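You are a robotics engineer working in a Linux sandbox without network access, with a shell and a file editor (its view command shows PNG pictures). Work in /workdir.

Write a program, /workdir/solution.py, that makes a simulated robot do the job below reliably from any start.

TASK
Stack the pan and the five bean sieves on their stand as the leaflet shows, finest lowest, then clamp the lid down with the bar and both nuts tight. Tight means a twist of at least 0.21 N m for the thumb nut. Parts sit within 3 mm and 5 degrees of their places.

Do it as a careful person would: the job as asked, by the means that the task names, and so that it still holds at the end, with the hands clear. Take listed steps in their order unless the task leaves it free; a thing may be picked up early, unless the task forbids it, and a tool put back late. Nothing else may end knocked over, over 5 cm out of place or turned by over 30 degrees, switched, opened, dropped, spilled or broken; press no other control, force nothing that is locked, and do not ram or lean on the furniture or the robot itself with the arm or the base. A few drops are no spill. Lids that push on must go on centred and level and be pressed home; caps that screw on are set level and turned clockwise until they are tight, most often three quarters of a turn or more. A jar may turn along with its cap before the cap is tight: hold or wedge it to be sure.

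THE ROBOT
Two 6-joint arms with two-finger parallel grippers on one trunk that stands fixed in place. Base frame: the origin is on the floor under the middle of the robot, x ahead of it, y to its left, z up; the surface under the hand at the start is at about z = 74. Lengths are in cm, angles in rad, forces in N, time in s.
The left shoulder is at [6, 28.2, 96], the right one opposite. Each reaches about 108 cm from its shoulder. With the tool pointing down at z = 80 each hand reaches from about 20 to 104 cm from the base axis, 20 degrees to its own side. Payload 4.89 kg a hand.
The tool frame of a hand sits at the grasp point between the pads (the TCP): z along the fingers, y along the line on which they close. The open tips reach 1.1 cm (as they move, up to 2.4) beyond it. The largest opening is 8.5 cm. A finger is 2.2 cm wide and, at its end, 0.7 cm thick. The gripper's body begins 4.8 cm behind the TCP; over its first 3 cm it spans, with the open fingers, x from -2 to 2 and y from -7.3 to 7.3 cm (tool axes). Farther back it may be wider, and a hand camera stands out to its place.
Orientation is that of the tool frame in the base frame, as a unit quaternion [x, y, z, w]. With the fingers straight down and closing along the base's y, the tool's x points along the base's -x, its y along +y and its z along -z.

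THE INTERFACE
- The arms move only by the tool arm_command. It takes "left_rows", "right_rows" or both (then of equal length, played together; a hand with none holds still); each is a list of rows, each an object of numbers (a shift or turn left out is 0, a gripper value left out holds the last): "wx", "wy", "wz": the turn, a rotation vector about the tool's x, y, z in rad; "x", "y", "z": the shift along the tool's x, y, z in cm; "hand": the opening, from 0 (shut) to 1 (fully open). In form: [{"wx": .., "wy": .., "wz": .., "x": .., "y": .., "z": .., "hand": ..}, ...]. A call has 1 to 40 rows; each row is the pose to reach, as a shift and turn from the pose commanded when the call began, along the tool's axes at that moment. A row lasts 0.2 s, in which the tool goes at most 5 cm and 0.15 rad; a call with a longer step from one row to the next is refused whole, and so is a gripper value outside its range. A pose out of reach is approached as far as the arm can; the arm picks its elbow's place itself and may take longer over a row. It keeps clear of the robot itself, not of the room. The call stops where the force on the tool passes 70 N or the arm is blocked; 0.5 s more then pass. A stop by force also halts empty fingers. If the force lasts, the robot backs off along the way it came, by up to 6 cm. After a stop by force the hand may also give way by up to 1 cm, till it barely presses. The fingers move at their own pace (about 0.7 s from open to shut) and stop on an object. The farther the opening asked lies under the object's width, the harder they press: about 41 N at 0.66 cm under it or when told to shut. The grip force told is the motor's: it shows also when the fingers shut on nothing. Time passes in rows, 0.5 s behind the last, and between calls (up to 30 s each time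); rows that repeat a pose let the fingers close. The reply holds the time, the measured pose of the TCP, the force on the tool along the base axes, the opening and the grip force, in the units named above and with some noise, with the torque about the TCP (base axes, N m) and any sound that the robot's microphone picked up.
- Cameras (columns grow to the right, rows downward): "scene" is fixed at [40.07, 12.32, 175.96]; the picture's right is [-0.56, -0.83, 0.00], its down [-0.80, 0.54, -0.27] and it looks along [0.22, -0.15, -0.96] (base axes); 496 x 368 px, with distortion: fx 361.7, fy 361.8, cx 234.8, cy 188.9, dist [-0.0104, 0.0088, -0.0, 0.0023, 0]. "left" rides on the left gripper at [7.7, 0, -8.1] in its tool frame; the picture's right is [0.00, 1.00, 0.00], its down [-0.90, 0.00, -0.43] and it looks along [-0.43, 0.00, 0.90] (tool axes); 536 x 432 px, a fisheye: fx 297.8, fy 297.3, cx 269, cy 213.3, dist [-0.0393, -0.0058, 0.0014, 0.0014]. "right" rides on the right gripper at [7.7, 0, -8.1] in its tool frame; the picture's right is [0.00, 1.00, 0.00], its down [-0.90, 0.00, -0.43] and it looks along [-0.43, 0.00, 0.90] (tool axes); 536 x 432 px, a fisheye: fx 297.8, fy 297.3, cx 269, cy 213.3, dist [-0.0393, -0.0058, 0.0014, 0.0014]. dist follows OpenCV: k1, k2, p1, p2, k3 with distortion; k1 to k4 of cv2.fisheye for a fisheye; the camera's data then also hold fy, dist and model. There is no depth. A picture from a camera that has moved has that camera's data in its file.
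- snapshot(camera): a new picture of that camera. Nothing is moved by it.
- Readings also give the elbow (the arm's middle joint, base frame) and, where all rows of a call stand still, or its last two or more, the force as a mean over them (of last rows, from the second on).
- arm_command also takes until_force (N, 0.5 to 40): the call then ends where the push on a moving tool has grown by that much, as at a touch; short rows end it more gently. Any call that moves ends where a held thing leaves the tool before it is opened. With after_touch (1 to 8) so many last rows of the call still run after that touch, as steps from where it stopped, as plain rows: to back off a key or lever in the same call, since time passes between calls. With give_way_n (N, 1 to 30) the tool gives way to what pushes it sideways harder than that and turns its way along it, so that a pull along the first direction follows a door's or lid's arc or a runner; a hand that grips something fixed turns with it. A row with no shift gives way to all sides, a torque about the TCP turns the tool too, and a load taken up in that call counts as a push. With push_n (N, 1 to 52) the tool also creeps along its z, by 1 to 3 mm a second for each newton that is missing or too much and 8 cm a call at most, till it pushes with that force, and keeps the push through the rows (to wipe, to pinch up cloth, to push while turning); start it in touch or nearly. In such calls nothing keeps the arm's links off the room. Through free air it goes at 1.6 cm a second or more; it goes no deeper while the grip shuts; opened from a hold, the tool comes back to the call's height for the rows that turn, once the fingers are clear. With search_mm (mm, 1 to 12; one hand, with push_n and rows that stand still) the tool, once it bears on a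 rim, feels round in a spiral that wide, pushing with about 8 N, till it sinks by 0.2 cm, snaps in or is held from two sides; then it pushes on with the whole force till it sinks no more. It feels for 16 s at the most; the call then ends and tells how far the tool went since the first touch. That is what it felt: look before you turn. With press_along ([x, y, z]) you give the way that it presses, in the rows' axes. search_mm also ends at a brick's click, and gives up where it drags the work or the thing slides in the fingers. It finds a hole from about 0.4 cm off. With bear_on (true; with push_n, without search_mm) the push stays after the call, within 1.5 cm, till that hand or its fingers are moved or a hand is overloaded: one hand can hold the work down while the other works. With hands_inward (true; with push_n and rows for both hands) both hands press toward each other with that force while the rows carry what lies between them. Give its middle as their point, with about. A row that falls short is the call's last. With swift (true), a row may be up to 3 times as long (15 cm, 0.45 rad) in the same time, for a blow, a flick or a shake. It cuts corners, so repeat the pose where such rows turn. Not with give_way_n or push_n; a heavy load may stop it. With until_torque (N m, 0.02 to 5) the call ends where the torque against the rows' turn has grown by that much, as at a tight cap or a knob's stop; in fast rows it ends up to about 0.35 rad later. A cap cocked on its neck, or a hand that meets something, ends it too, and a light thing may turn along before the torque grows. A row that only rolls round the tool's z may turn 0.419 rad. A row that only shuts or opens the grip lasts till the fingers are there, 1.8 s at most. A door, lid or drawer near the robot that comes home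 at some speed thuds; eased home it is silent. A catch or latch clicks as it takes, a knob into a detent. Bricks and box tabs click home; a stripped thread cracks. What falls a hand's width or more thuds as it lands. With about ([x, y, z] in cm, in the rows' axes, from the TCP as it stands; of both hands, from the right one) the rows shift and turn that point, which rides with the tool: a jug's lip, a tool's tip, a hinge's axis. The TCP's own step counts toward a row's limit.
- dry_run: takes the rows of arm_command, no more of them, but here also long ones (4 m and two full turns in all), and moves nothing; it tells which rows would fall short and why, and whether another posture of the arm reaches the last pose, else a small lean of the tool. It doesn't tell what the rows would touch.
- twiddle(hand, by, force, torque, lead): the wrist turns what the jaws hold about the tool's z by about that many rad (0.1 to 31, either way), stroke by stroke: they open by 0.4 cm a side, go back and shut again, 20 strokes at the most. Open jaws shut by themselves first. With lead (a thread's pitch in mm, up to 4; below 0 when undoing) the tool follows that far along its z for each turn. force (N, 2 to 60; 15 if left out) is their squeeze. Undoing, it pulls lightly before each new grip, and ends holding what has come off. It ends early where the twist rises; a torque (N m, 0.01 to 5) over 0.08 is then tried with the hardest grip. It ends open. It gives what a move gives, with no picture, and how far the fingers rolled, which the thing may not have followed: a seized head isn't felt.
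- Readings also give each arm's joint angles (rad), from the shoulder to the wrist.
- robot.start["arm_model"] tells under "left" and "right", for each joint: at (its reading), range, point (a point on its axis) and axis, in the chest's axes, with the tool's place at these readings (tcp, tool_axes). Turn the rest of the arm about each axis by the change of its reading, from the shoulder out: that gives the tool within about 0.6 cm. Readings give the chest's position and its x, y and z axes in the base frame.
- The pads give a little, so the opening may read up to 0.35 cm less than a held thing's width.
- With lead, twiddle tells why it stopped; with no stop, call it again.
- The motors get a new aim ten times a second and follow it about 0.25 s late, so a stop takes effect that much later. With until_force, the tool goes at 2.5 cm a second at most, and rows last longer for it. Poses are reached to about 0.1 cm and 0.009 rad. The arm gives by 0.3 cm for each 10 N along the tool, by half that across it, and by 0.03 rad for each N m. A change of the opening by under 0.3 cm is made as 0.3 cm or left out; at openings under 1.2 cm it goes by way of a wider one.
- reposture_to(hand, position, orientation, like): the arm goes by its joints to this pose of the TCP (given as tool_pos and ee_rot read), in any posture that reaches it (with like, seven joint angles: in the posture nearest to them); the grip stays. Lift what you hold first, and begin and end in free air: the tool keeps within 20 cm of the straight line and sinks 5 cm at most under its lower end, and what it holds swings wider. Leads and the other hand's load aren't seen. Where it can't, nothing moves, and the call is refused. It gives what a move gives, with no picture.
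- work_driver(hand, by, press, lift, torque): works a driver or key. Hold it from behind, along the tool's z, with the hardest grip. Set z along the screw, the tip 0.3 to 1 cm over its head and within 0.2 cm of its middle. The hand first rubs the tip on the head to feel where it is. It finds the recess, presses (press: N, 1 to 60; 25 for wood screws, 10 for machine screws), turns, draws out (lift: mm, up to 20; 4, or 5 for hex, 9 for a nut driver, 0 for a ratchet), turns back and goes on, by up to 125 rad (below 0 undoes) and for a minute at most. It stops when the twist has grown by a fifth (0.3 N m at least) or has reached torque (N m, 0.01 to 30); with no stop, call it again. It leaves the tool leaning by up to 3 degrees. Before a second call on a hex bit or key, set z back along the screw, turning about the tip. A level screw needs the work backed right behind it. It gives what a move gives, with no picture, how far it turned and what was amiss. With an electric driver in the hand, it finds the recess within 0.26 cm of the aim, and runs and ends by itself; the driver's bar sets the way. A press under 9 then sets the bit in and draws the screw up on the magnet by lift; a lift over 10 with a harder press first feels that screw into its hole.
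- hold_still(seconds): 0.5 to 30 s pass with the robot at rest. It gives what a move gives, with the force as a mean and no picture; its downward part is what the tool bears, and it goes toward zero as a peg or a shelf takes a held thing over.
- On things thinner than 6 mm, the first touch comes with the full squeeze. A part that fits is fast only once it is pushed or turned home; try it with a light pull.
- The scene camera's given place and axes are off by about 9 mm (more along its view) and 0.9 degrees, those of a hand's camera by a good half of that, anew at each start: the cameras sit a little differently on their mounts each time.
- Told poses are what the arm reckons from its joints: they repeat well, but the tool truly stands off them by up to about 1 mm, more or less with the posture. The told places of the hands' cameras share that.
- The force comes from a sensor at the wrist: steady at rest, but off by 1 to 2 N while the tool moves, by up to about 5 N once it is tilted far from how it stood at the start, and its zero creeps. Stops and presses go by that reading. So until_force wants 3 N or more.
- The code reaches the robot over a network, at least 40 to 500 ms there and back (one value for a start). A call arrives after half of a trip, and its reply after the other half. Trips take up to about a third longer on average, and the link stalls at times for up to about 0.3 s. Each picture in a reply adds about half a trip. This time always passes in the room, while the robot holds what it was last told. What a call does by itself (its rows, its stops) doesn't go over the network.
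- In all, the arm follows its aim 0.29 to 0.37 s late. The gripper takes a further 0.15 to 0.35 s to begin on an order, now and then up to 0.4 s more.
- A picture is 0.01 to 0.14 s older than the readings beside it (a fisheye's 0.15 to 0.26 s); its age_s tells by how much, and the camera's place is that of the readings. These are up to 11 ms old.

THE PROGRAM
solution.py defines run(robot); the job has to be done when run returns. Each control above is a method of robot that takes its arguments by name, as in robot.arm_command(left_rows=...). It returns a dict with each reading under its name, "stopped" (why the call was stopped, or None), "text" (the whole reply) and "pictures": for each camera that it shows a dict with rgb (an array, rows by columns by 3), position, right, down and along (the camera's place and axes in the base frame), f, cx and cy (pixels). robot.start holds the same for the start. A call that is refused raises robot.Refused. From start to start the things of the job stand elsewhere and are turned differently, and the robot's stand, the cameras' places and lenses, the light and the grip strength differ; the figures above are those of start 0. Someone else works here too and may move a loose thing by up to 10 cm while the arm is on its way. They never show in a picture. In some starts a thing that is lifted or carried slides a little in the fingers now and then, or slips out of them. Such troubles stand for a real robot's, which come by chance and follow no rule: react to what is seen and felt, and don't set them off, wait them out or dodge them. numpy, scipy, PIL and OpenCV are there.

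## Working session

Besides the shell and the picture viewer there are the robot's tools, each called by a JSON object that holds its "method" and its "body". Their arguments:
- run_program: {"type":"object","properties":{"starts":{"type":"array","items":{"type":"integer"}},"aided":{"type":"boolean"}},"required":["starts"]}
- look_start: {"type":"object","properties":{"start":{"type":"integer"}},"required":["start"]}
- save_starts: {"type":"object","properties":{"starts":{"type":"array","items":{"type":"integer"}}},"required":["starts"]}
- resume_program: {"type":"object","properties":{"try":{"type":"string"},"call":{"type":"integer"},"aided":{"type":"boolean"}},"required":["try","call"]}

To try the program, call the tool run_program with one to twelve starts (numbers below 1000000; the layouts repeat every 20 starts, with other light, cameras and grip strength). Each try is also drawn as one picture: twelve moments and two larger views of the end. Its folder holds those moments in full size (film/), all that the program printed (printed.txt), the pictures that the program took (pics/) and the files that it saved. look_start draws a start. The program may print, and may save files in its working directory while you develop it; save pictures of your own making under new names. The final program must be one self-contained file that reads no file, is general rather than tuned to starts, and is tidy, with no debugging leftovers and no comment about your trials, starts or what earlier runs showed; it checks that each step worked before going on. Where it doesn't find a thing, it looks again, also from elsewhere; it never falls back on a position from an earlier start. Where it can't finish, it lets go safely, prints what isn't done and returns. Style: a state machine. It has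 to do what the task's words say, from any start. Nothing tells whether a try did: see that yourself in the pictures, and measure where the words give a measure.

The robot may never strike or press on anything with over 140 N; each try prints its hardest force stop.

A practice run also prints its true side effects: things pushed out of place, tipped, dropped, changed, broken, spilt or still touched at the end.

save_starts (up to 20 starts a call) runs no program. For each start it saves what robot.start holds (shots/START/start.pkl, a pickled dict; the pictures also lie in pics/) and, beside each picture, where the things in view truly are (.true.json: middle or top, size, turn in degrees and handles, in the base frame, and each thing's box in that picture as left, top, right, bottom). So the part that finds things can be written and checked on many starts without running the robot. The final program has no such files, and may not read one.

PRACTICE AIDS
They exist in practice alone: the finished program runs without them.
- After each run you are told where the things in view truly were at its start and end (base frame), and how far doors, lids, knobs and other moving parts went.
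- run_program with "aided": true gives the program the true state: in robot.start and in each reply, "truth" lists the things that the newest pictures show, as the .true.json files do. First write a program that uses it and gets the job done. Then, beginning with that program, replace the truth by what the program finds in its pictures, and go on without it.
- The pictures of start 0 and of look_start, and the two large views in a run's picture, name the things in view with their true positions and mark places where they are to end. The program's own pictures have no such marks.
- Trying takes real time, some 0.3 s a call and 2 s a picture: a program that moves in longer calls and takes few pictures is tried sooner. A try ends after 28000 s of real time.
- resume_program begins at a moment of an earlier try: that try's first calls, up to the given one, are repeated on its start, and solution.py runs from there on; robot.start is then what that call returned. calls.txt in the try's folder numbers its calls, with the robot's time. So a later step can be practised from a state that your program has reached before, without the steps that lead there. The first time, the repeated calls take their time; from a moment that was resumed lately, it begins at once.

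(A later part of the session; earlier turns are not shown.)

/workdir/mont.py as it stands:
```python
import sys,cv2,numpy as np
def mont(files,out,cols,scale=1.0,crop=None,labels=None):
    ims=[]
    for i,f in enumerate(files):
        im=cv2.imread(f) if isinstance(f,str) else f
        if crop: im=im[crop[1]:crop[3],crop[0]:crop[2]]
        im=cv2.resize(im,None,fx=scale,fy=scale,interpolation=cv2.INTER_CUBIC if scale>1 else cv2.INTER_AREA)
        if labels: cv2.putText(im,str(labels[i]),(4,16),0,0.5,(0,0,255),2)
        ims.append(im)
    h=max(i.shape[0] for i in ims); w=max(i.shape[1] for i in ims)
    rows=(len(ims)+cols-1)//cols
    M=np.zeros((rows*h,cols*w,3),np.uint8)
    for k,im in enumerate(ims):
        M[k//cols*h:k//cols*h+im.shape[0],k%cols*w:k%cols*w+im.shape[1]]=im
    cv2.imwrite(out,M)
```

View /workdir/v/a.png

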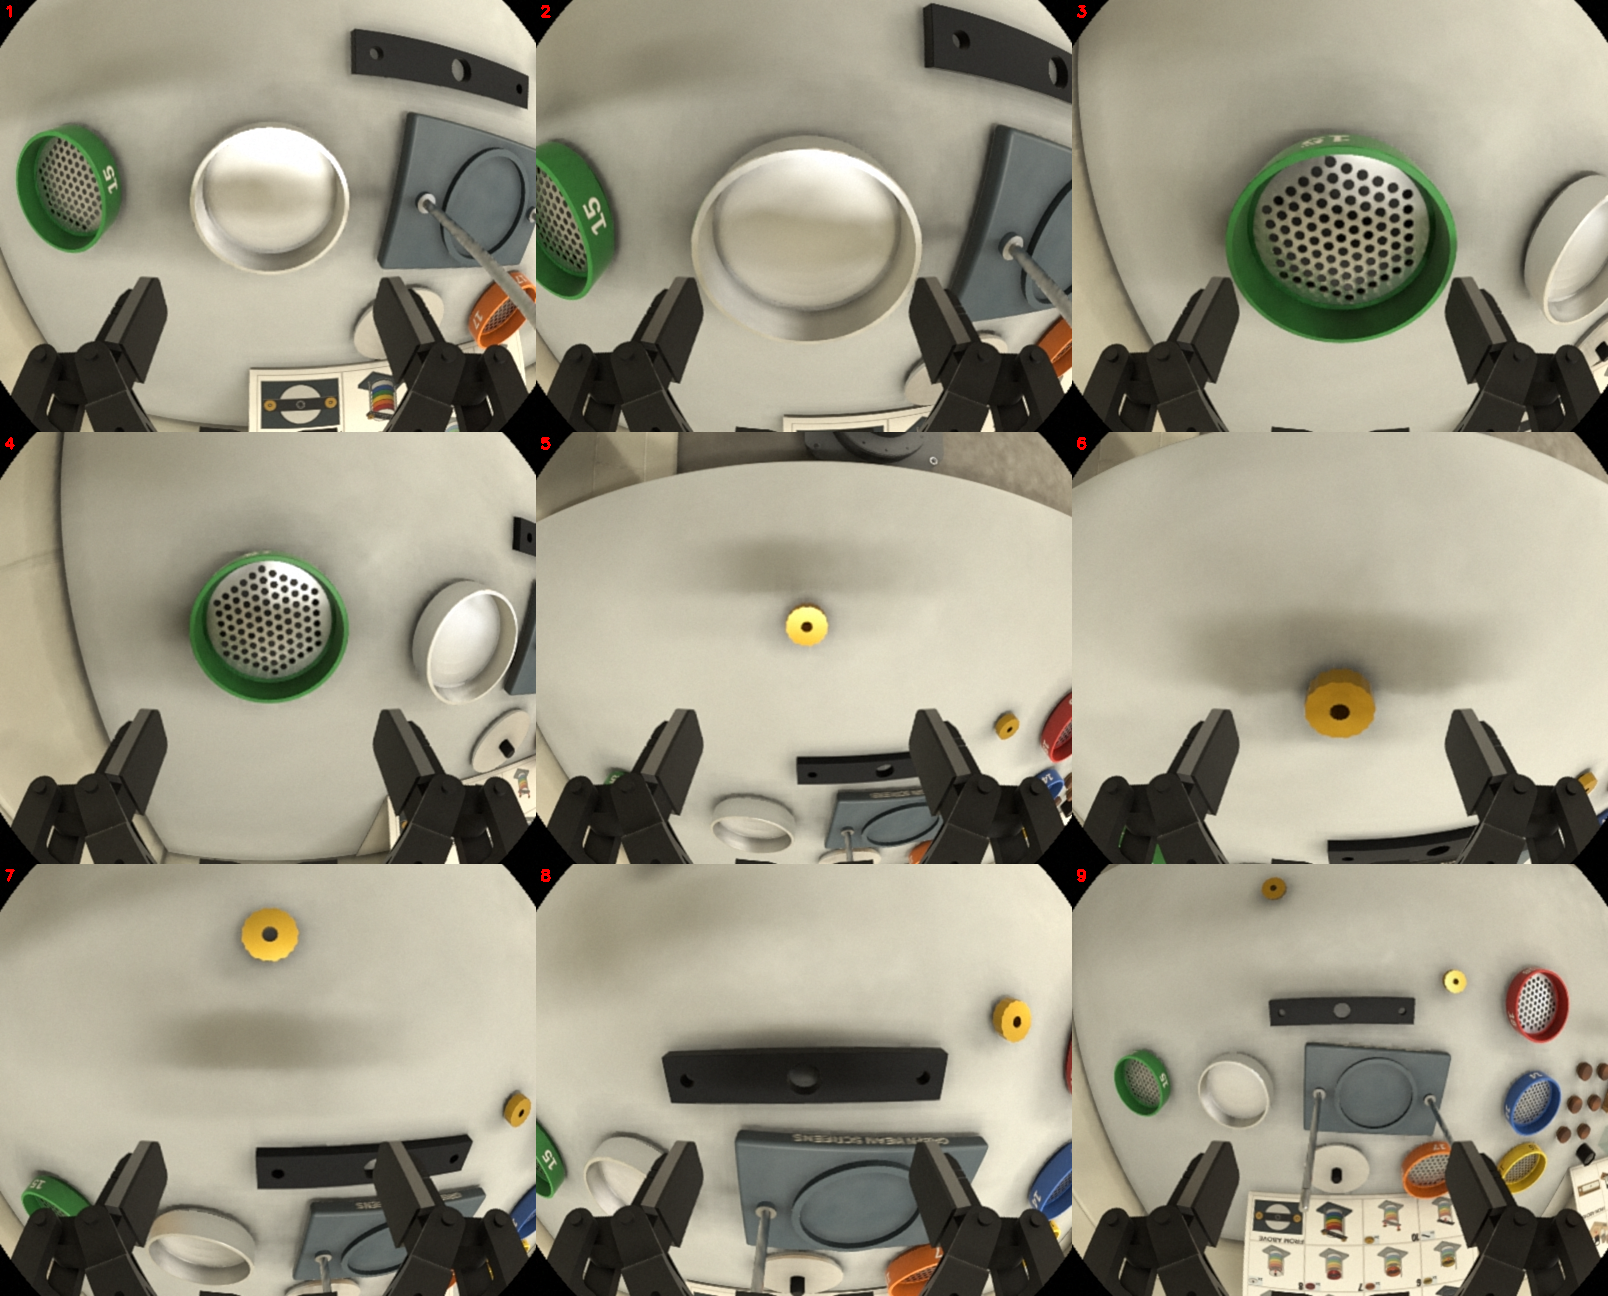

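View /workdir/v/b.png

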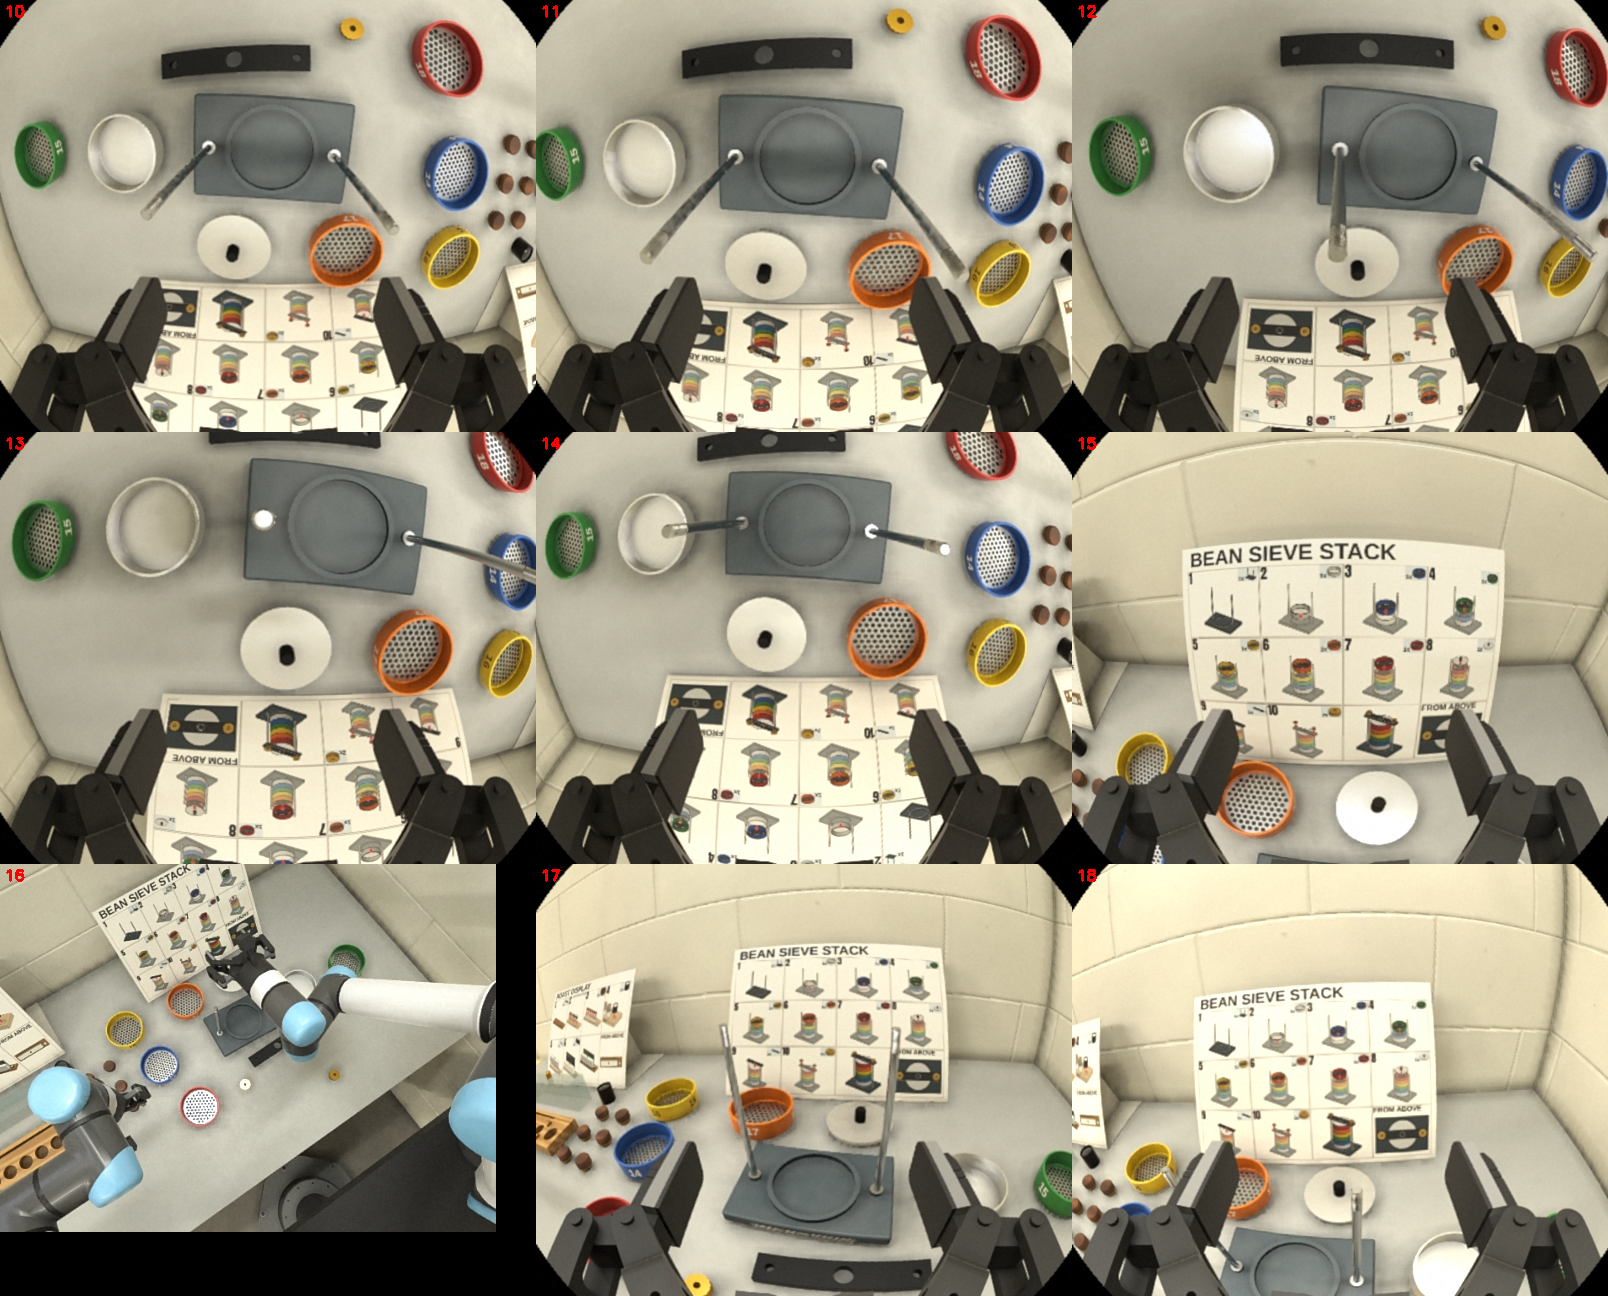

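View /workdir/v/c.png

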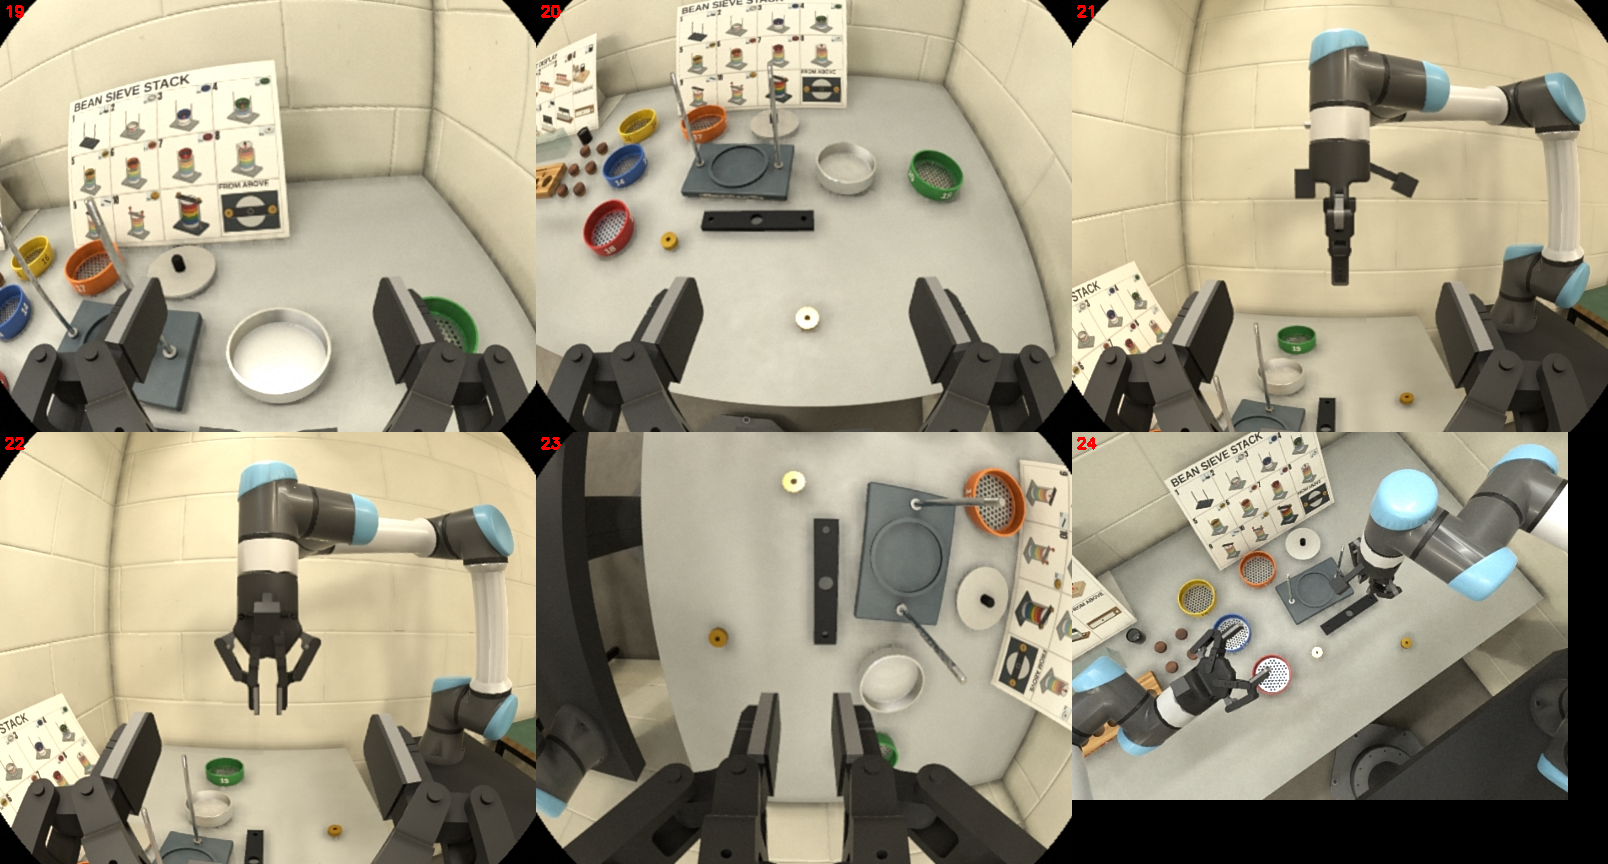

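```bash
cd /workdir; python3 -c "
from mont import *
d='runs/003_start0/snap_%03d.png'
mont([d%15],'v/a.png',1,scale=4,crop=(100,100,440,340))
mont([d%21,d%22],'v/b.png',2,scale=3.5,crop=(170,20,400,300))
a=cv2.imread(d%13)[250:432,150:480][::-1,::-1].copy()
mont([a],'v/c.png',1,scale=4)
"
```

```text
(no output)
```

View /workdir/v/a.png

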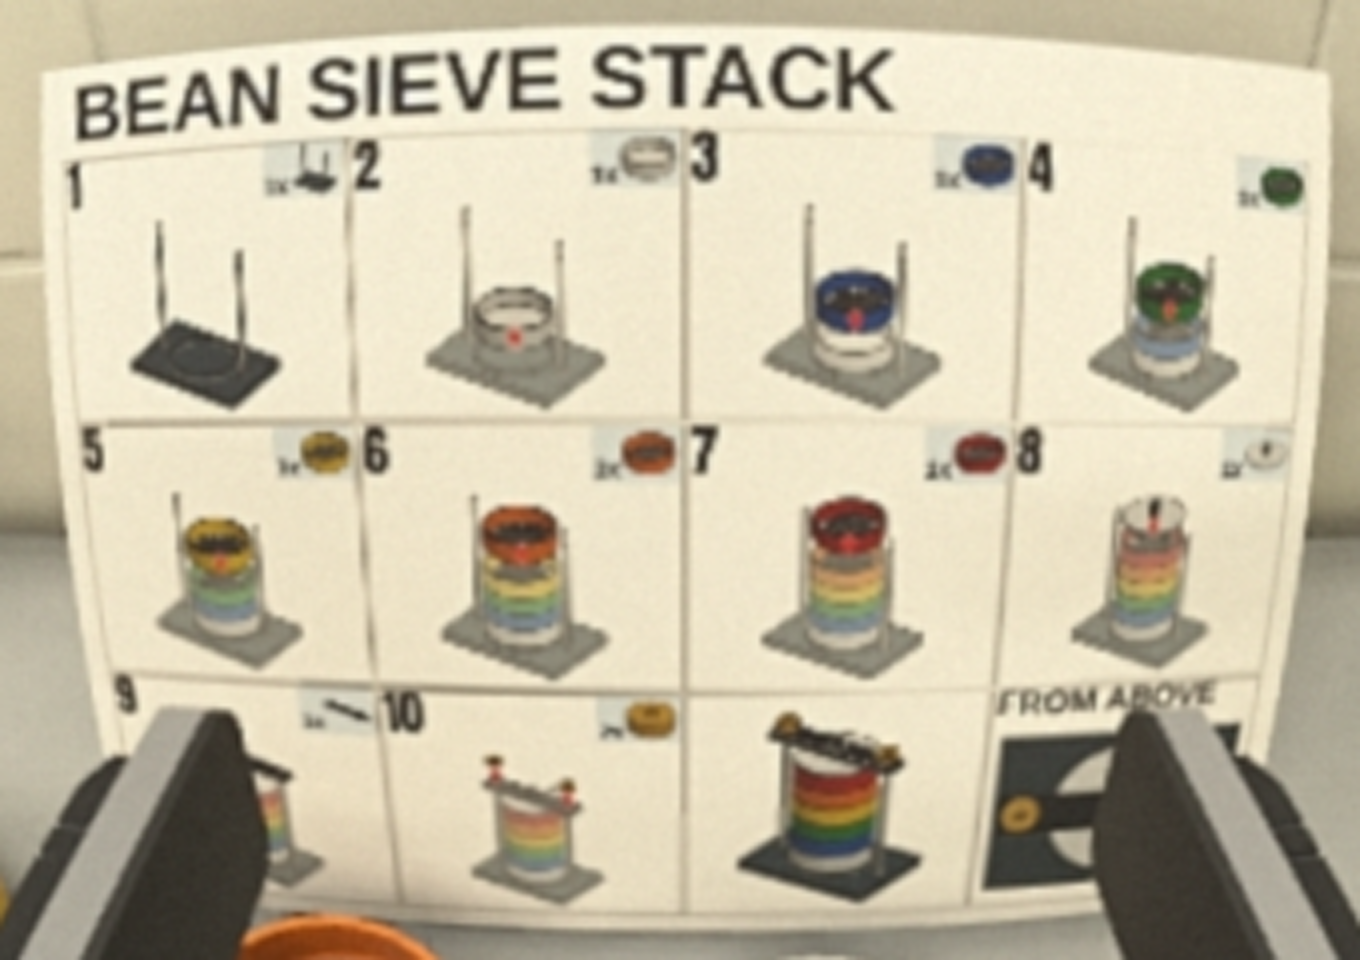

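View /workdir/v/b.png

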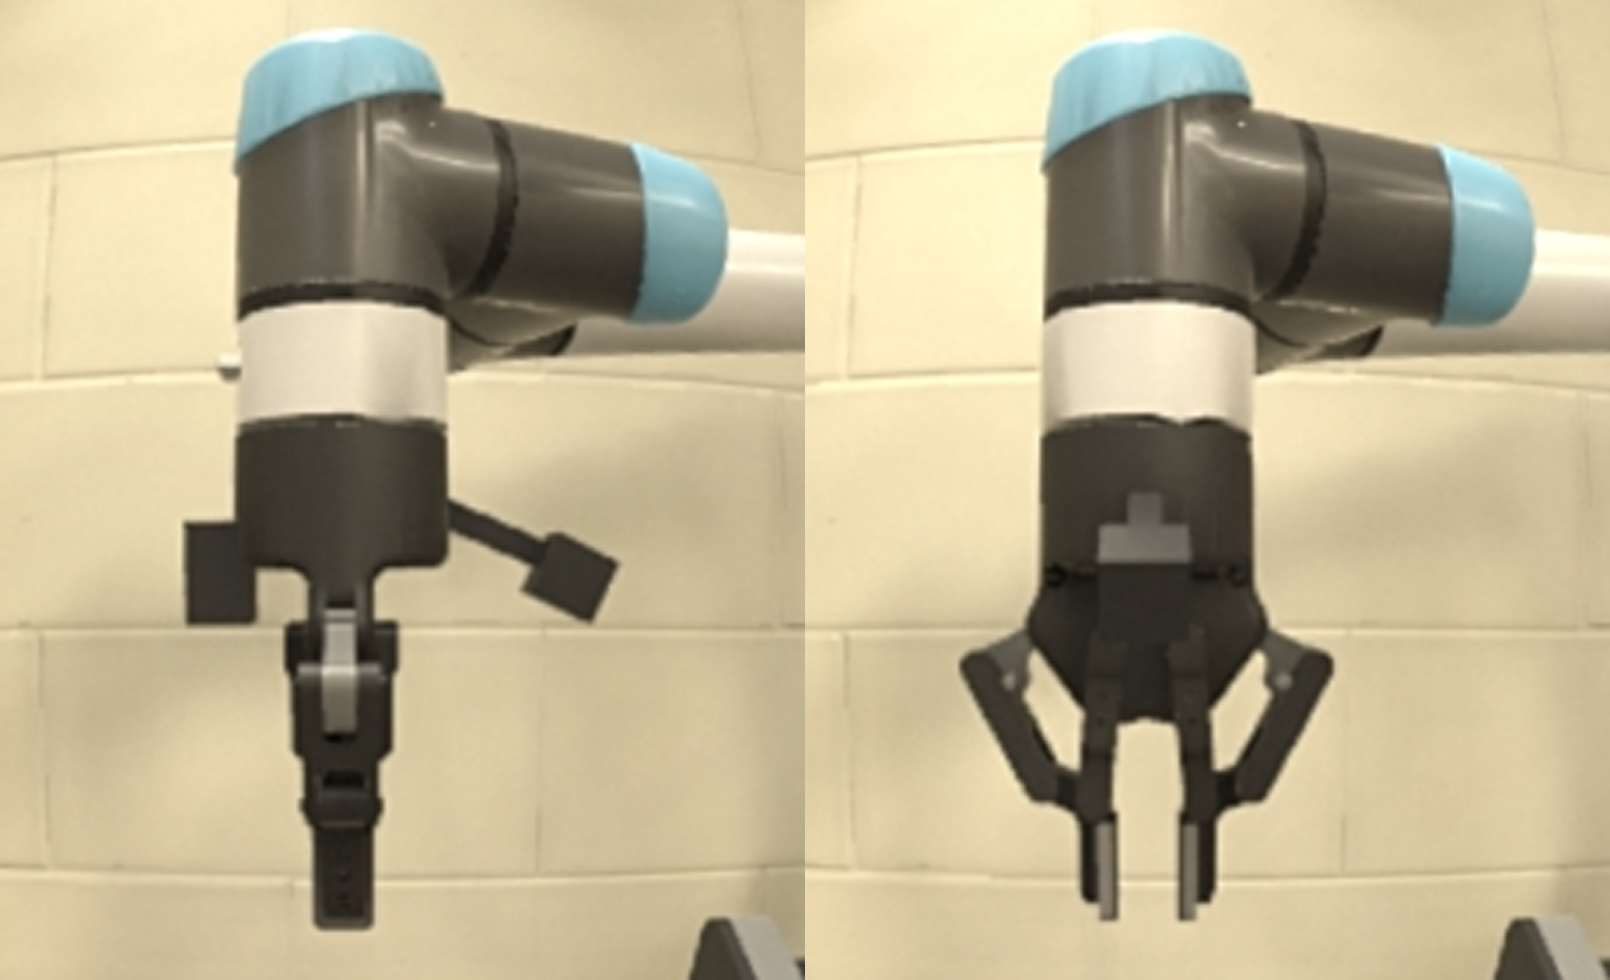

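View /workdir/v/c.png

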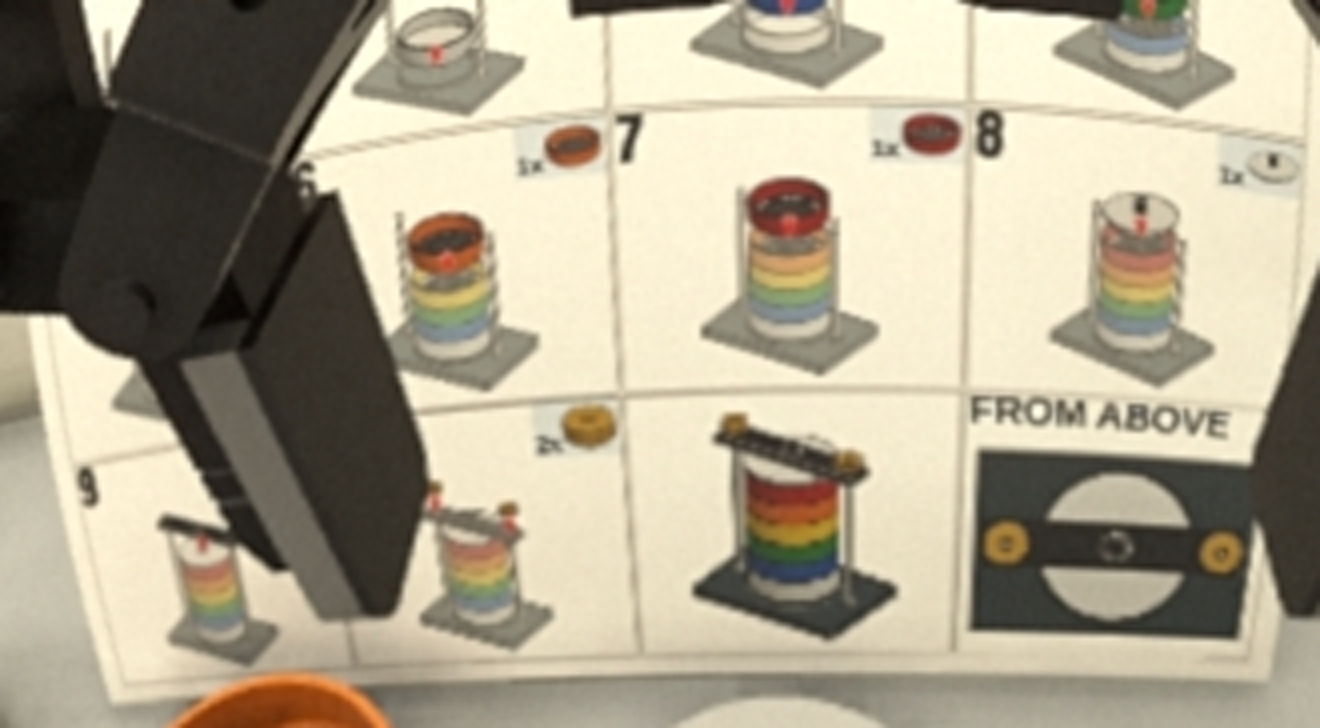

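```bash
cd /workdir; cat > vis0.py <<'E'
import numpy as np, cv2, pickle, glob
from scipy.spatial.transform import Rotation as Rot
from scipy.ndimage import map_coordinates
from scipy.optimize import least_squares
class View:
    def __init__(s,pic):
        s.rgb=pic['rgb']; s.img=pic['rgb'].astype(np.float32)
        s.p0=np.array(pic['position'],float)
        s.R0=Rot.from_matrix(np.column_stack([pic['right'],pic['down'],pic['along']])).as_matrix()
        s.f=np.array([pic['f'],pic['fy']]); s.c=np.array([pic['cx'],pic['cy']]); s.k=np.array(pic['dist'])
        s.set(np.zeros(6))
    def set(s,d):
        s.p=s.p0+s.R0@d[:3]; s.R=s.R0@Rot.from_rotvec(d[3:6]).as_matrix()
    def proj(s,P):
        q=(P-s.p)@s.R
        r=np.hypot(q[...,0],q[...,1])+1e-9; t=np.arctan2(r,q[...,2]); t2=t*t; k=s.k
        td=t*(1+t2*(k[0]+t2*(k[1]+t2*(k[2]+t2*k[3]))))
        return q[...,:2]*(td/r)[...,None]*s.f+s.c
    def ray(s,uv):
        m=(np.array(uv,float)-s.c)/s.f; td=np.linalg.norm(m,axis=-1)+1e-9; t=td.copy(); k=s.k
        for _ in range(8):
            t2=t*t; t=td/(1+t2*(k[0]+t2*(k[1]+t2*(k[2]+t2*k[3]))))
        return np.concatenate([m*(np.sin(t)/td)[...,None],np.cos(t)[...,None]],-1)@s.R.T
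    def hit(s,uv,z):
        d=s.ray(uv); return s.p+d*((z-s.p[2])/d[...,2])[...,None]
    def edges(s,P,T,w,pol=0):
        uv=s.proj(P); t=s.proj(P+0.01*T)-uv; t/=np.linalg.norm(t,axis=1)[:,None]; n=np.c_[t[:,1],-t[:,0]]
        o=np.arange(-w-1,w+1.01,0.5)
        g=uv[:,None]+n[:,None]*o[None,:,None]
        pr=sum(cv2.remap(s.img,(g[...,0]+a*t[:,:1]).astype('f'),(g[...,1]+a*t[:,1:]).astype('f'),cv2.INTER_CUBIC) for a in(-1,0,1))/3
        d=pr[:,2:]-pr[:,:-2]; m=np.linalg.norm(d,axis=2); oo=o[1:-1]
        i=np.argmax(m[:,1:-1],1)+1; j=np.arange(len(P)); a,b,c=m[j,i-1],m[j,i],m[j,i+1]
        ok=(b>=a)&(b>=c)&(b>8)&(uv[:,0]>4)&(uv[:,0]<531)&(uv[:,1]>4)&(uv[:,1]<275)|((b>=a)&(b>=c)&(b>8)&(abs(uv[:,0]-268)<95)&(uv[:,1]<380)&(uv[:,1]>4))
        off=oo[i]+0.25*(a-c)/np.minimum(a-2*b+c,-1e-6)
        return uv+n*off[:,None],n,ok
def load(run,i): 
    s=pickle.load(open(f'{run}/snap_{i:03d}.pkl','rb')); v=View(s['pic']); v.s=s; return v
def circ(c,r,n=90):
    a=np.arange(n)*2*np.pi/n; e=np.c_[np.cos(a),np.sin(a),0*a]
    return np.array(c)+r*e,np.c_[-e[:,1],e[:,0],0*a],e
def draw(v,curves,sc=3,crop=None):
    im=cv2.resize(v.rgb[...,::-1].copy(),None,fx=sc,fy=sc,interpolation=cv2.INTER_CUBIC)
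    for P in curves:
        for u in v.proj(np.array(P,float)):
            cv2.circle(im,tuple(np.round(((u+.5)*sc-.5)*16).astype(int)),12,(255,0,255),-1,cv2.LINE_AA,4)
    if crop: im=im[crop[1]*sc:crop[3]*sc,crop[0]*sc:crop[2]*sc]
    return im
E
cat > cal0.py <<'E'
from vis0 import *
run='runs/003_start0'
V={i:load(run,i) for i in list(range(0,16))+[17,18,19,20,23]}
S={'blue':[71.1,17.8],'green':[67.2,-45.9],'yellow':[85.7,20.8],'orange':[83.5,1.5],'red':[55,14.6],'pan':[68.4,-28.6]}
names=list(S)
x=np.r_[np.zeros(6),5.35,5.05,0,0,np.array([S[n] for n in names]).ravel()]
def model(x,k,inner):
    return circ([x[10+2*k],x[11+2*k],77.6],x[7] if inner else x[6])
for w in [8,6,4,2.5,2,1.5,1.5]:
    obs=[]
    for i,v in V.items():
        v.set(x[:6])
        for k in range(6):
            if np.linalg.norm(np.r_[S[names[k]],77]-v.p)>45: continue
            for inner in (0,1):
                P,T,e=model(x,k,inner)
                f=((v.p-P)*e).sum(1)
                q,n,ok=v.edges(P,T,w)
                ok&=(f>1) if inner else (f<-1)
                if ok.sum()>5: obs.append((i,k,inner,ok,q[ok],n[ok]))
    def res(x):
        for v in V.values(): v.set(x[:6])
        return np.concatenate([((V[i].proj(model(x,k,inner)[0][ok])+x[8:10]-q)*n).sum(1) for i,k,inner,ok,q,n in obs]+[x[8:10]*100])
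    r=least_squares(res,x,loss='cauchy',f_scale=0.5); x=r.x
    print(w,len(r.fun),np.median(abs(r.fun)),np.round(x,3))
np.save('cal0.npy',x[:6])
for i,k,inner,ok,q,n in obs:
    if k==1:
        e=((V[i].proj(model(x,k,inner)[0][ok])-q)*n).sum(1); print(i,inner,len(e),np.round([np.median(e),np.median(abs(e))],2))
E
python3 cal0.py
```

```text
8 2269 0.6494134811946417 [ 1.2000e-02 -8.7000e-02  7.4200e-01  1.4000e-02 -4.0000e-03  2.0000e-03
  4.9530e+00  5.3280e+00 -0.0000e+00  0.0000e+00  7.1451e+01  1.8005e+01
  6.7637e+01 -4.6127e+01  8.6549e+01  1.6155e+01  8.3697e+01  1.4970e+00
  5.5056e+01  1.4640e+01  6.8623e+01 -2.8629e+01]
6 2415 0.5059052144407562 [ 5.700000e-02 -1.230000e-01  7.620000e-01  1.300000e-02 -6.000000e-03
  3.000000e-03  4.986000e+00  5.330000e+00 -0.000000e+00 -0.000000e+00
  7.136300e+01  1.796100e+01  6.761100e+01 -4.610700e+01  9.740599e+03
 -2.601917e+03  8.368200e+01  1.485000e+00  5.509500e+01  1.458900e+01
  6.858500e+01 -2.861900e+01]
4 2386 0.4455626103255127 [ 6.00000000e-02 -1.30000000e-01  7.60000000e-01  1.30000000e-02
 -6.00000000e-03  3.00000000e-03  4.98600000e+00  5.32900000e+00
 -0.00000000e+00 -0.00000000e+00  7.13660000e+01  1.79680000e+01
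  6.76060000e+01 -4.61020000e+01  9.29337580e+04 -2.26694488e+05
  8.36810000e+01  1.48000000e+00  5.50960000e+01  1.45840000e+01
  6.85830000e+01 -2.86190000e+01]
2.5 2326 0.36718672661237484 [ 6.40000000e-02 -1.31000000e-01  7.63000000e-01  1.30000000e-02
 -6.00000000e-03  3.00000000e-03  4.98600000e+00  5.33400000e+00
 -0.00000000e+00 -0.00000000e+00  7.13850000e+01  1.79780000e+01
  6.76150000e+01 -4.60980000e+01  9.25245402e+06 -2.38007018e+07
  8.36730000e+01  1.47500000e+00  5.51080000e+01  1.45680000e+01
  6.85840000e+01 -2.86170000e+01]
2 2265 0.3026325797029513 [ 7.20000000e-02 -1.33000000e-01  7.68000000e-01  1.30000000e-02
 -6.00000000e-03  3.00000000e-03  4.98200000e+00  5.34200000e+00
 -0.00000000e+00 -0.00000000e+00  7.13910000e+01  1.79620000e+01
  6.76200000e+01 -4.60950000e+01  3.98809713e+09 -2.18263343e+09
  8.36670000e+01  1.47300000e+00  5.51130000e+01  1.45570000e+01
  6.85880000e+01 -2.86140000e+01]
1.5 2244 0.25874444359771176 [ 7.80000000e-02 -1.27000000e-01  7.71000000e-01  1.30000000e-02
 -6.00000000e-03  3.00000000e-03  4.97700000e+00  5.35000000e+00
 -0.00000000e+00 -0.00000000e+00  7.13570000e+01  1.79110000e+01
  6.76300000e+01 -4.60990000e+01 -6.50247579e+09  3.33687795e+11
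  8.36650000e+01  1.47700000e+00  5.51070000e+01  1.45530000e+01
  6.85950000e+01 -2.86120000e+01]
1.5 2252 0.2530636766650821 [ 8.50000000e-02 -1.24000000e-01  7.74000000e-01  1.30000000e-02
 -7.00000000e-03  3.00000000e-03  4.97500000e+00  5.35200000e+00
 -0.00000000e+00 -0.00000000e+00  7.13330000e+01  1.78780000e+01
  6.76350000e+01 -4.60980000e+01  3.53078280e+11 -2.45808932e+11
  8.36660000e+01  1.47400000e+00  5.51110000e+01  1.45480000e+01
  6.85970000e+01 -2.86120000e+01]
1 0 45 [0.07 0.57]
1 1 31 [-0.42  0.67]
2 1 16 [-0.35  0.83]
3 0 41 [-0.3   0.58]
3 1 11 [-0.37  0.37]
4 0 49 [-0.09  0.55]
4 1 13 [-0.68  0.68]
12 0 45 [-0.19  0.72]
12 1 31 [-0.54  0.7 ]
13 0 48 [-0.17  0.61]
13 1 34 [-0.36  0.82]
```

```bash
cd /workdir; sed -i 's/^x=np.r_.*/x=np.r_[0.0,-0.12,0.5,0.013,-0.006,0.003,5.35,5.05,0,0,np.array([S[n] for n in names]).ravel()]/; s/for w in \[8,6,4,2.5,2,1.5,1.5\]/for w in [4,3,2.5,2,1.5,1.5]/; s/+\[x\[8:10\]\*100\]/+[x[8:10]*100,(x[10:]-np.array([S[n] for n in names]).ravel())*1,(x[6:8]-[5.35,5.05])*(300 if w>2 else 0)]/' cal0.py; sed -i '1a np.set_printoptions(suppress=True,linewidth=200)' cal0.py
cat >> cal0.py <<'E'
from mont import *
ims=[draw(V[i],[model(x,k,inner)[0] for k in range(6) for inner in (0,1)],3,crop=(130,110,410,360)) for i in (2,3,4,1)]
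mont(ims,'v/a.png',2)
E
python3 cal0.py
```

```text
4 2434 0.4897331330780358 [  0.045  -0.121   0.753   0.014  -0.005   0.002   4.98    5.332  -0.     -0.     71.354  17.978  67.631 -46.058  85.7    20.8    83.676   1.487  55.08   14.612  68.585 -28.619]
3 2383 0.40362829738975925 [  0.062  -0.133   0.765   0.013  -0.006   0.003   4.987   5.332  -0.     -0.     71.376  17.965  67.617 -46.074  85.7    20.8    83.678   1.478  55.108  14.579  68.582 -28.618]
2.5 2328 0.36462143958968585 [  0.065  -0.134   0.766   0.013  -0.006   0.003   4.986   5.335  -0.     -0.     71.394  17.982  67.618 -46.082  85.7    20.8    83.674   1.475  55.112  14.57   68.584 -28.617]
2 2282 0.2997641661344588 [  0.073  -0.136   0.768   0.013  -0.006   0.003   4.982   5.342  -0.     -0.     71.39   17.96   67.621 -46.082  85.7    20.8    83.667   1.473  55.114  14.557  68.587 -28.614]
1.5 2260 0.2569000345586632 [  0.078  -0.129   0.77    0.013  -0.006   0.003   4.977   5.349  -0.     -0.     71.36   17.917  67.633 -46.087  85.7    20.8    83.665   1.477  55.107  14.553  68.593 -28.612]
1.5 2262 0.25415032292833095 [  0.084  -0.124   0.773   0.013  -0.007   0.003   4.975   5.351  -0.     -0.     71.336  17.884  67.637 -46.088  85.7    20.8    83.665   1.475  55.11   14.549  68.596 -28.612]
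1 0 45 [0.08 0.57]
1 1 31 [-0.38  0.71]
2 1 17 [-0.36  0.95]
3 0 40 [-0.21  0.55]
3 1 12 [-0.29  0.29]
4 0 49 [-0.12  0.55]
4 1 14 [-0.7  0.7]
12 0 45 [-0.15  0.64]
12 1 31 [-0.45  0.66]
13 0 47 [-0.16  0.6 ]
13 1 32 [-0.34  0.77]
```

View /workdir/v/a.png

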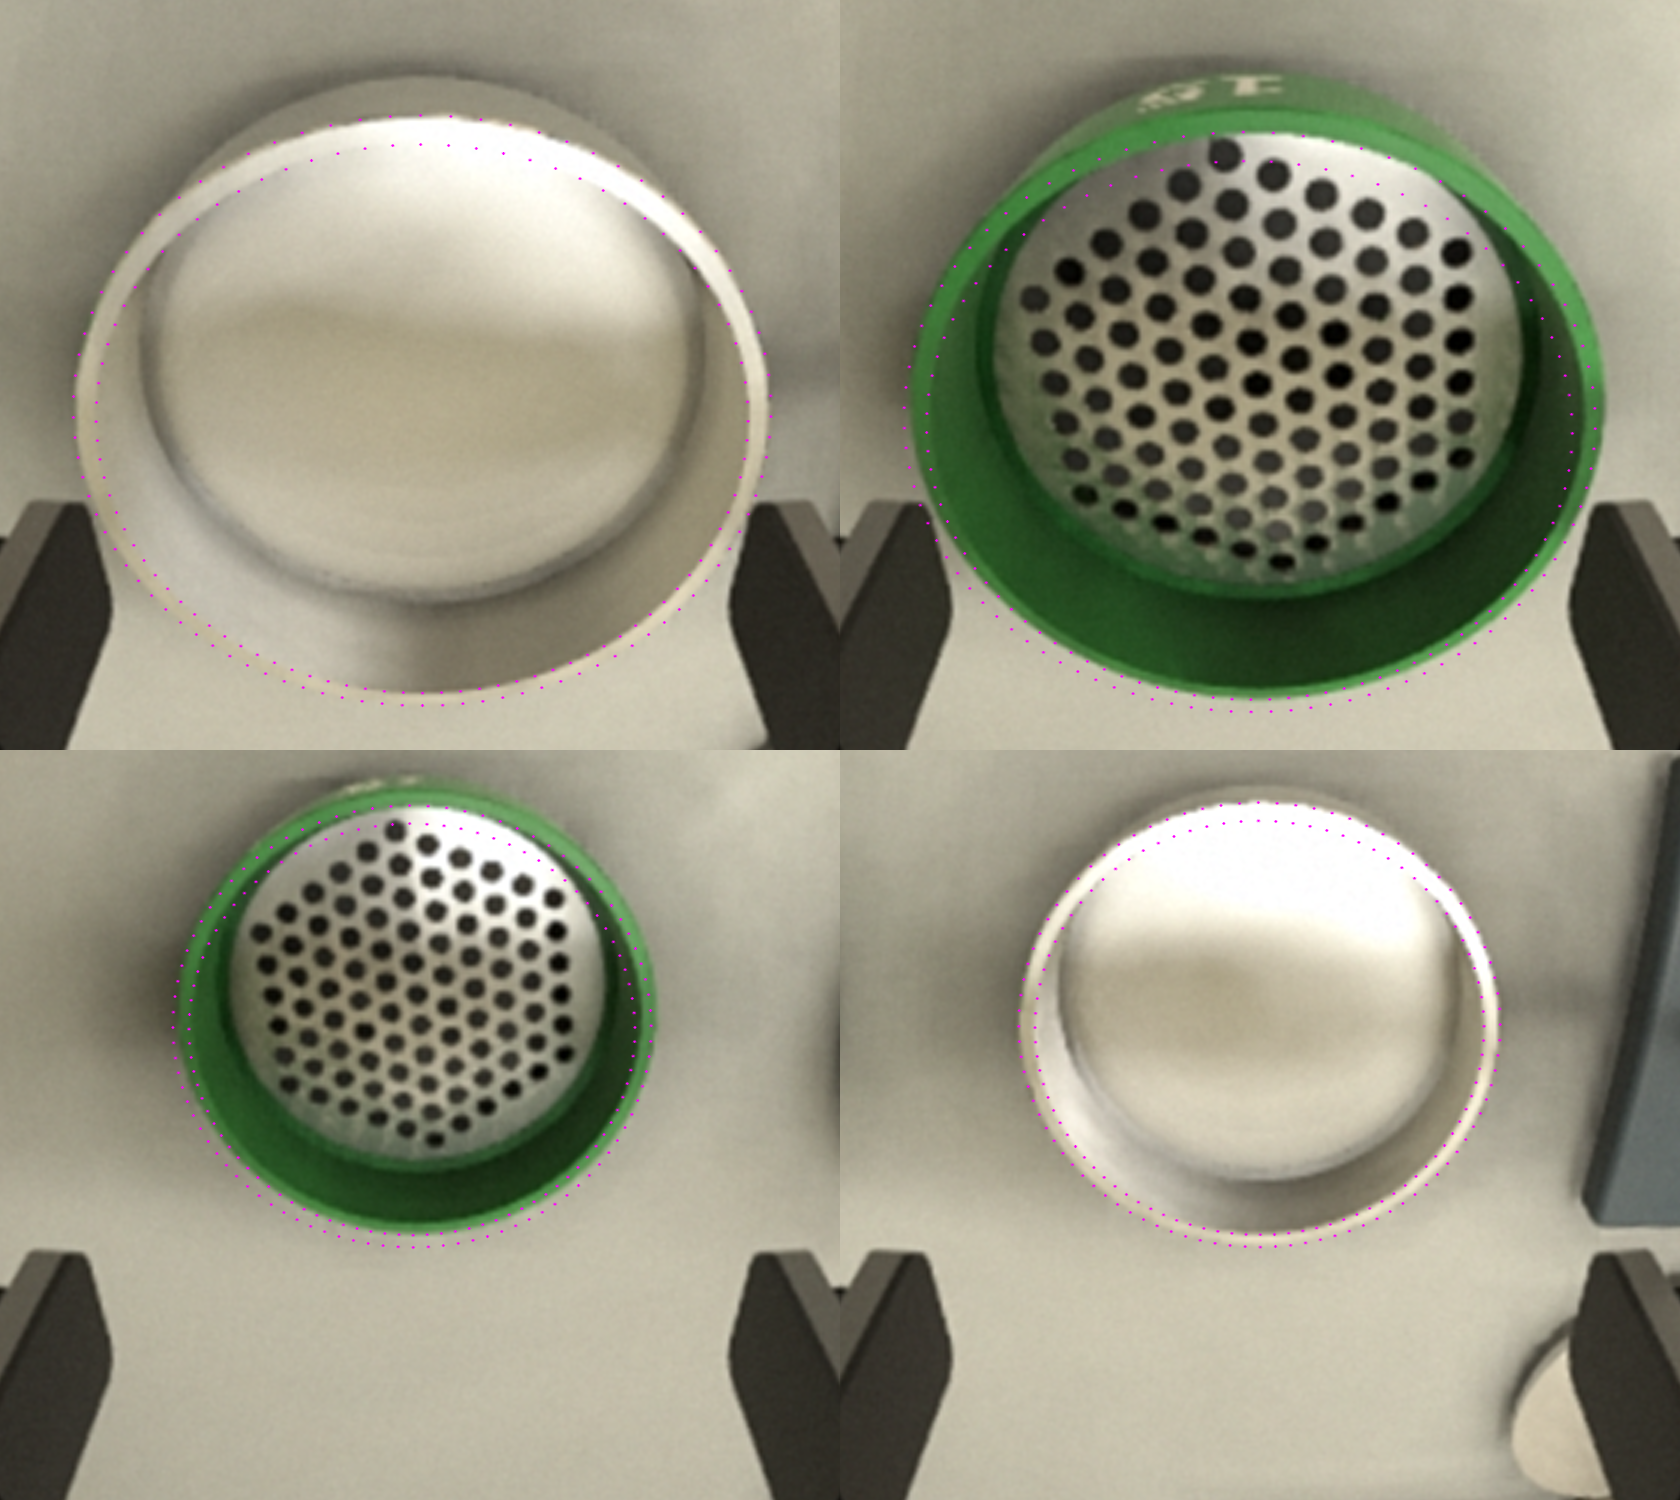

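```bash
cd /workdir; cat > cal0.py <<'E'
from vis0 import *
np.set_printoptions(suppress=True,linewidth=200)
run='runs/003_start0'
V={i:load(run,i) for i in list(range(0,16))+[17,18,19,20,23]}
S={'blue':[71.1,17.8],'green':[67.2,-45.9],'yellow':[85.7,20.8],'orange':[83.5,1.5],'red':[55,14.6],'pan':[68.4,-28.6]}
names=list(S)
x=np.r_[np.zeros(6),5.35,5.0,0,0,np.array([S[n] for n in names]).ravel()]
def model(x,k,inner):
    return circ([x[10+2*k],x[11+2*k],77.6],x[7] if inner else x[6])
for v in V.values():
    g=cv2.GaussianBlur(v.img,(0,0),0.8); v.sat=((g.max(2)-g.min(2))/(g.max(2)+10)*400)[...,None].repeat(3,2); v.col=v.img
for w in [14,10,6,4,2.5,2,1.5,1.5]:
    obs=[]
    for i,v in V.items():
        v.set(x[:6]); v.img=v.sat if w>3 else v.col
        for k in range(6 if w<3 else 5):
            if np.linalg.norm(np.r_[S[names[k]],77]-v.p)>45: continue
            for inner in ((0,1) if w<3 else (0,)):
                P,T,e=model(x,k,inner)
                f=((v.p-P)*e).sum(1)
                q,n,ok=v.edges(P,T,w)
                ok&=(f>1) if inner else (f<-3)
                if ok.sum()>5: obs.append((i,k,inner,ok,q[ok],n[ok]))
    def res(x):
        for v in V.values(): v.set(x[:6])
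        return np.concatenate([((V[i].proj(model(x,k,inner)[0][ok])+x[8:10]-q)*n).sum(1) for i,k,inner,ok,q,n in obs]+[x[8:10]*100,(x[10:]-np.array([S[n] for n in names]).ravel())*(100 if w>2 else 5),(x[6:8]-[5.35,5.0])*(300 if w>2 else 0)])
    n0=sum(len(o[4]) for o in obs)
    def rob(x):
        r=res(x); s=max(.4,w/5); r[:n0]=np.sign(r[:n0])*s*np.sqrt(np.log1p((r[:n0]/s)**2)); return r
    r=least_squares(rob,x); x=r.x
    print(w,len(r.fun),np.median(abs(r.fun)),np.round(x,3))
np.save('cal0.npy',x[:6])
for i,k,inner,ok,q,n in obs:
    if k==1:
        e=((V[i].proj(model(x,k,inner)[0][ok])-q)*n).sum(1); print(i,inner,len(e),np.round([np.median(e),np.median(abs(e))],2))
from mont import *
ims=[draw(V[i],[model(x,k,inner)[0] for k in range(6) for inner in (0,1)],3,crop=(130,110,410,360)) for i in (2,3,4,1)]
mont(ims,'v/a.png',2)
E
python3 cal0.py
```

```text
14 725 0.49561839028672583 [  0.186  -0.119   0.508   0.016  -0.007   0.002   5.351   5.     -0.001  -0.001  71.102  17.798  67.206 -45.887  85.7    20.8    83.525   1.498  54.99   14.582  68.4   -28.6  ]
10 819 0.4667455113045511 [  0.182  -0.061   0.538   0.018  -0.007   0.002   5.355   5.     -0.     -0.001  71.097  17.799  67.208 -45.886  85.7    20.8    83.519   1.5    54.993  14.581  68.4   -28.6  ]
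6 815 0.4507931347302921 [  0.186  -0.037   0.551   0.019  -0.007   0.003   5.354   5.     -0.     -0.001  71.097  17.799  67.206 -45.887  85.7    20.8    83.513   1.5    54.993  14.586  68.4   -28.6  ]
4 817 0.4134073739834758 [  0.182  -0.007   0.56    0.02   -0.007   0.003   5.353   5.     -0.     -0.001  71.097  17.799  67.205 -45.89   85.7    20.8    83.507   1.499  54.995  14.59   68.4   -28.6  ]
2.5 2152 0.5989869308004405 [  0.196  -0.18    0.43    0.013  -0.006   0.002   5.347   4.999  -0.      0.     71.104  17.807  67.203 -45.906  85.7    20.8    83.494   1.491  54.997  14.597  68.4   -28.59 ]
2 2096 0.38687812478684835 [  0.253  -0.281   0.564   0.011  -0.007   0.      5.178   5.1     0.      0.     71.222  17.92   67.28  -45.965  85.7    20.8    83.492   1.465  55.061  14.585  68.394 -28.626]
1.5 2145 0.33734046380051574 [  0.252  -0.23    0.641   0.012  -0.007   0.      5.152   5.144   0.      0.     71.296  17.867  67.351 -45.989  85.7    20.8    83.487   1.446  55.139  14.539  68.418 -28.634]
1.5 2141 0.3250478397287402 [  0.24   -0.175   0.68    0.013  -0.008   0.001   5.14    5.168   0.      0.     71.341  17.83   67.41  -46.002  85.7    20.8    83.484   1.44   55.174  14.533  68.425 -28.647]
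1 0 48 [0.07 0.43]
1 1 34 [-0.51  0.6 ]
2 1 21 [-1.12  1.12]
3 0 44 [-0.23  0.75]
3 1 10 [-1.06  1.06]
4 0 53 [-0.3   0.61]
4 1 15 [-0.33  0.44]
12 0 47 [-0.55  0.58]
12 1 29 [-0.92  0.98]
13 0 47 [-0.44  0.49]
13 1 34 [-0.6   0.77]
```

```bash
cd /workdir; sed -i 's/for w in \[14,10,6,4,2.5,2,1.5,1.5\]/for w in [14,10,6,4]/' cal0.py; python3 cal0.py | tail -8
```

```text
10 819 0.4667455113045511 [  0.182  -0.061   0.538   0.018  -0.007   0.002   5.355   5.     -0.     -0.001  71.097  17.799  67.208 -45.886  85.7    20.8    83.519   1.5    54.993  14.581  68.4   -28.6  ]
6 815 0.4507931347302921 [  0.186  -0.037   0.551   0.019  -0.007   0.003   5.354   5.     -0.     -0.001  71.097  17.799  67.206 -45.887  85.7    20.8    83.513   1.5    54.993  14.586  68.4   -28.6  ]
4 817 0.4134073739834758 [  0.182  -0.007   0.56    0.02   -0.007   0.003   5.353   5.     -0.     -0.001  71.097  17.799  67.205 -45.89   85.7    20.8    83.507   1.499  54.995  14.59   68.4   -28.6  ]
1 0 48 [0.07 0.13]
3 0 46 [1.19 1.19]
4 0 54 [0.09 0.11]
12 0 47 [-0.68  0.68]
13 0 47 [-0.56  0.56]
```

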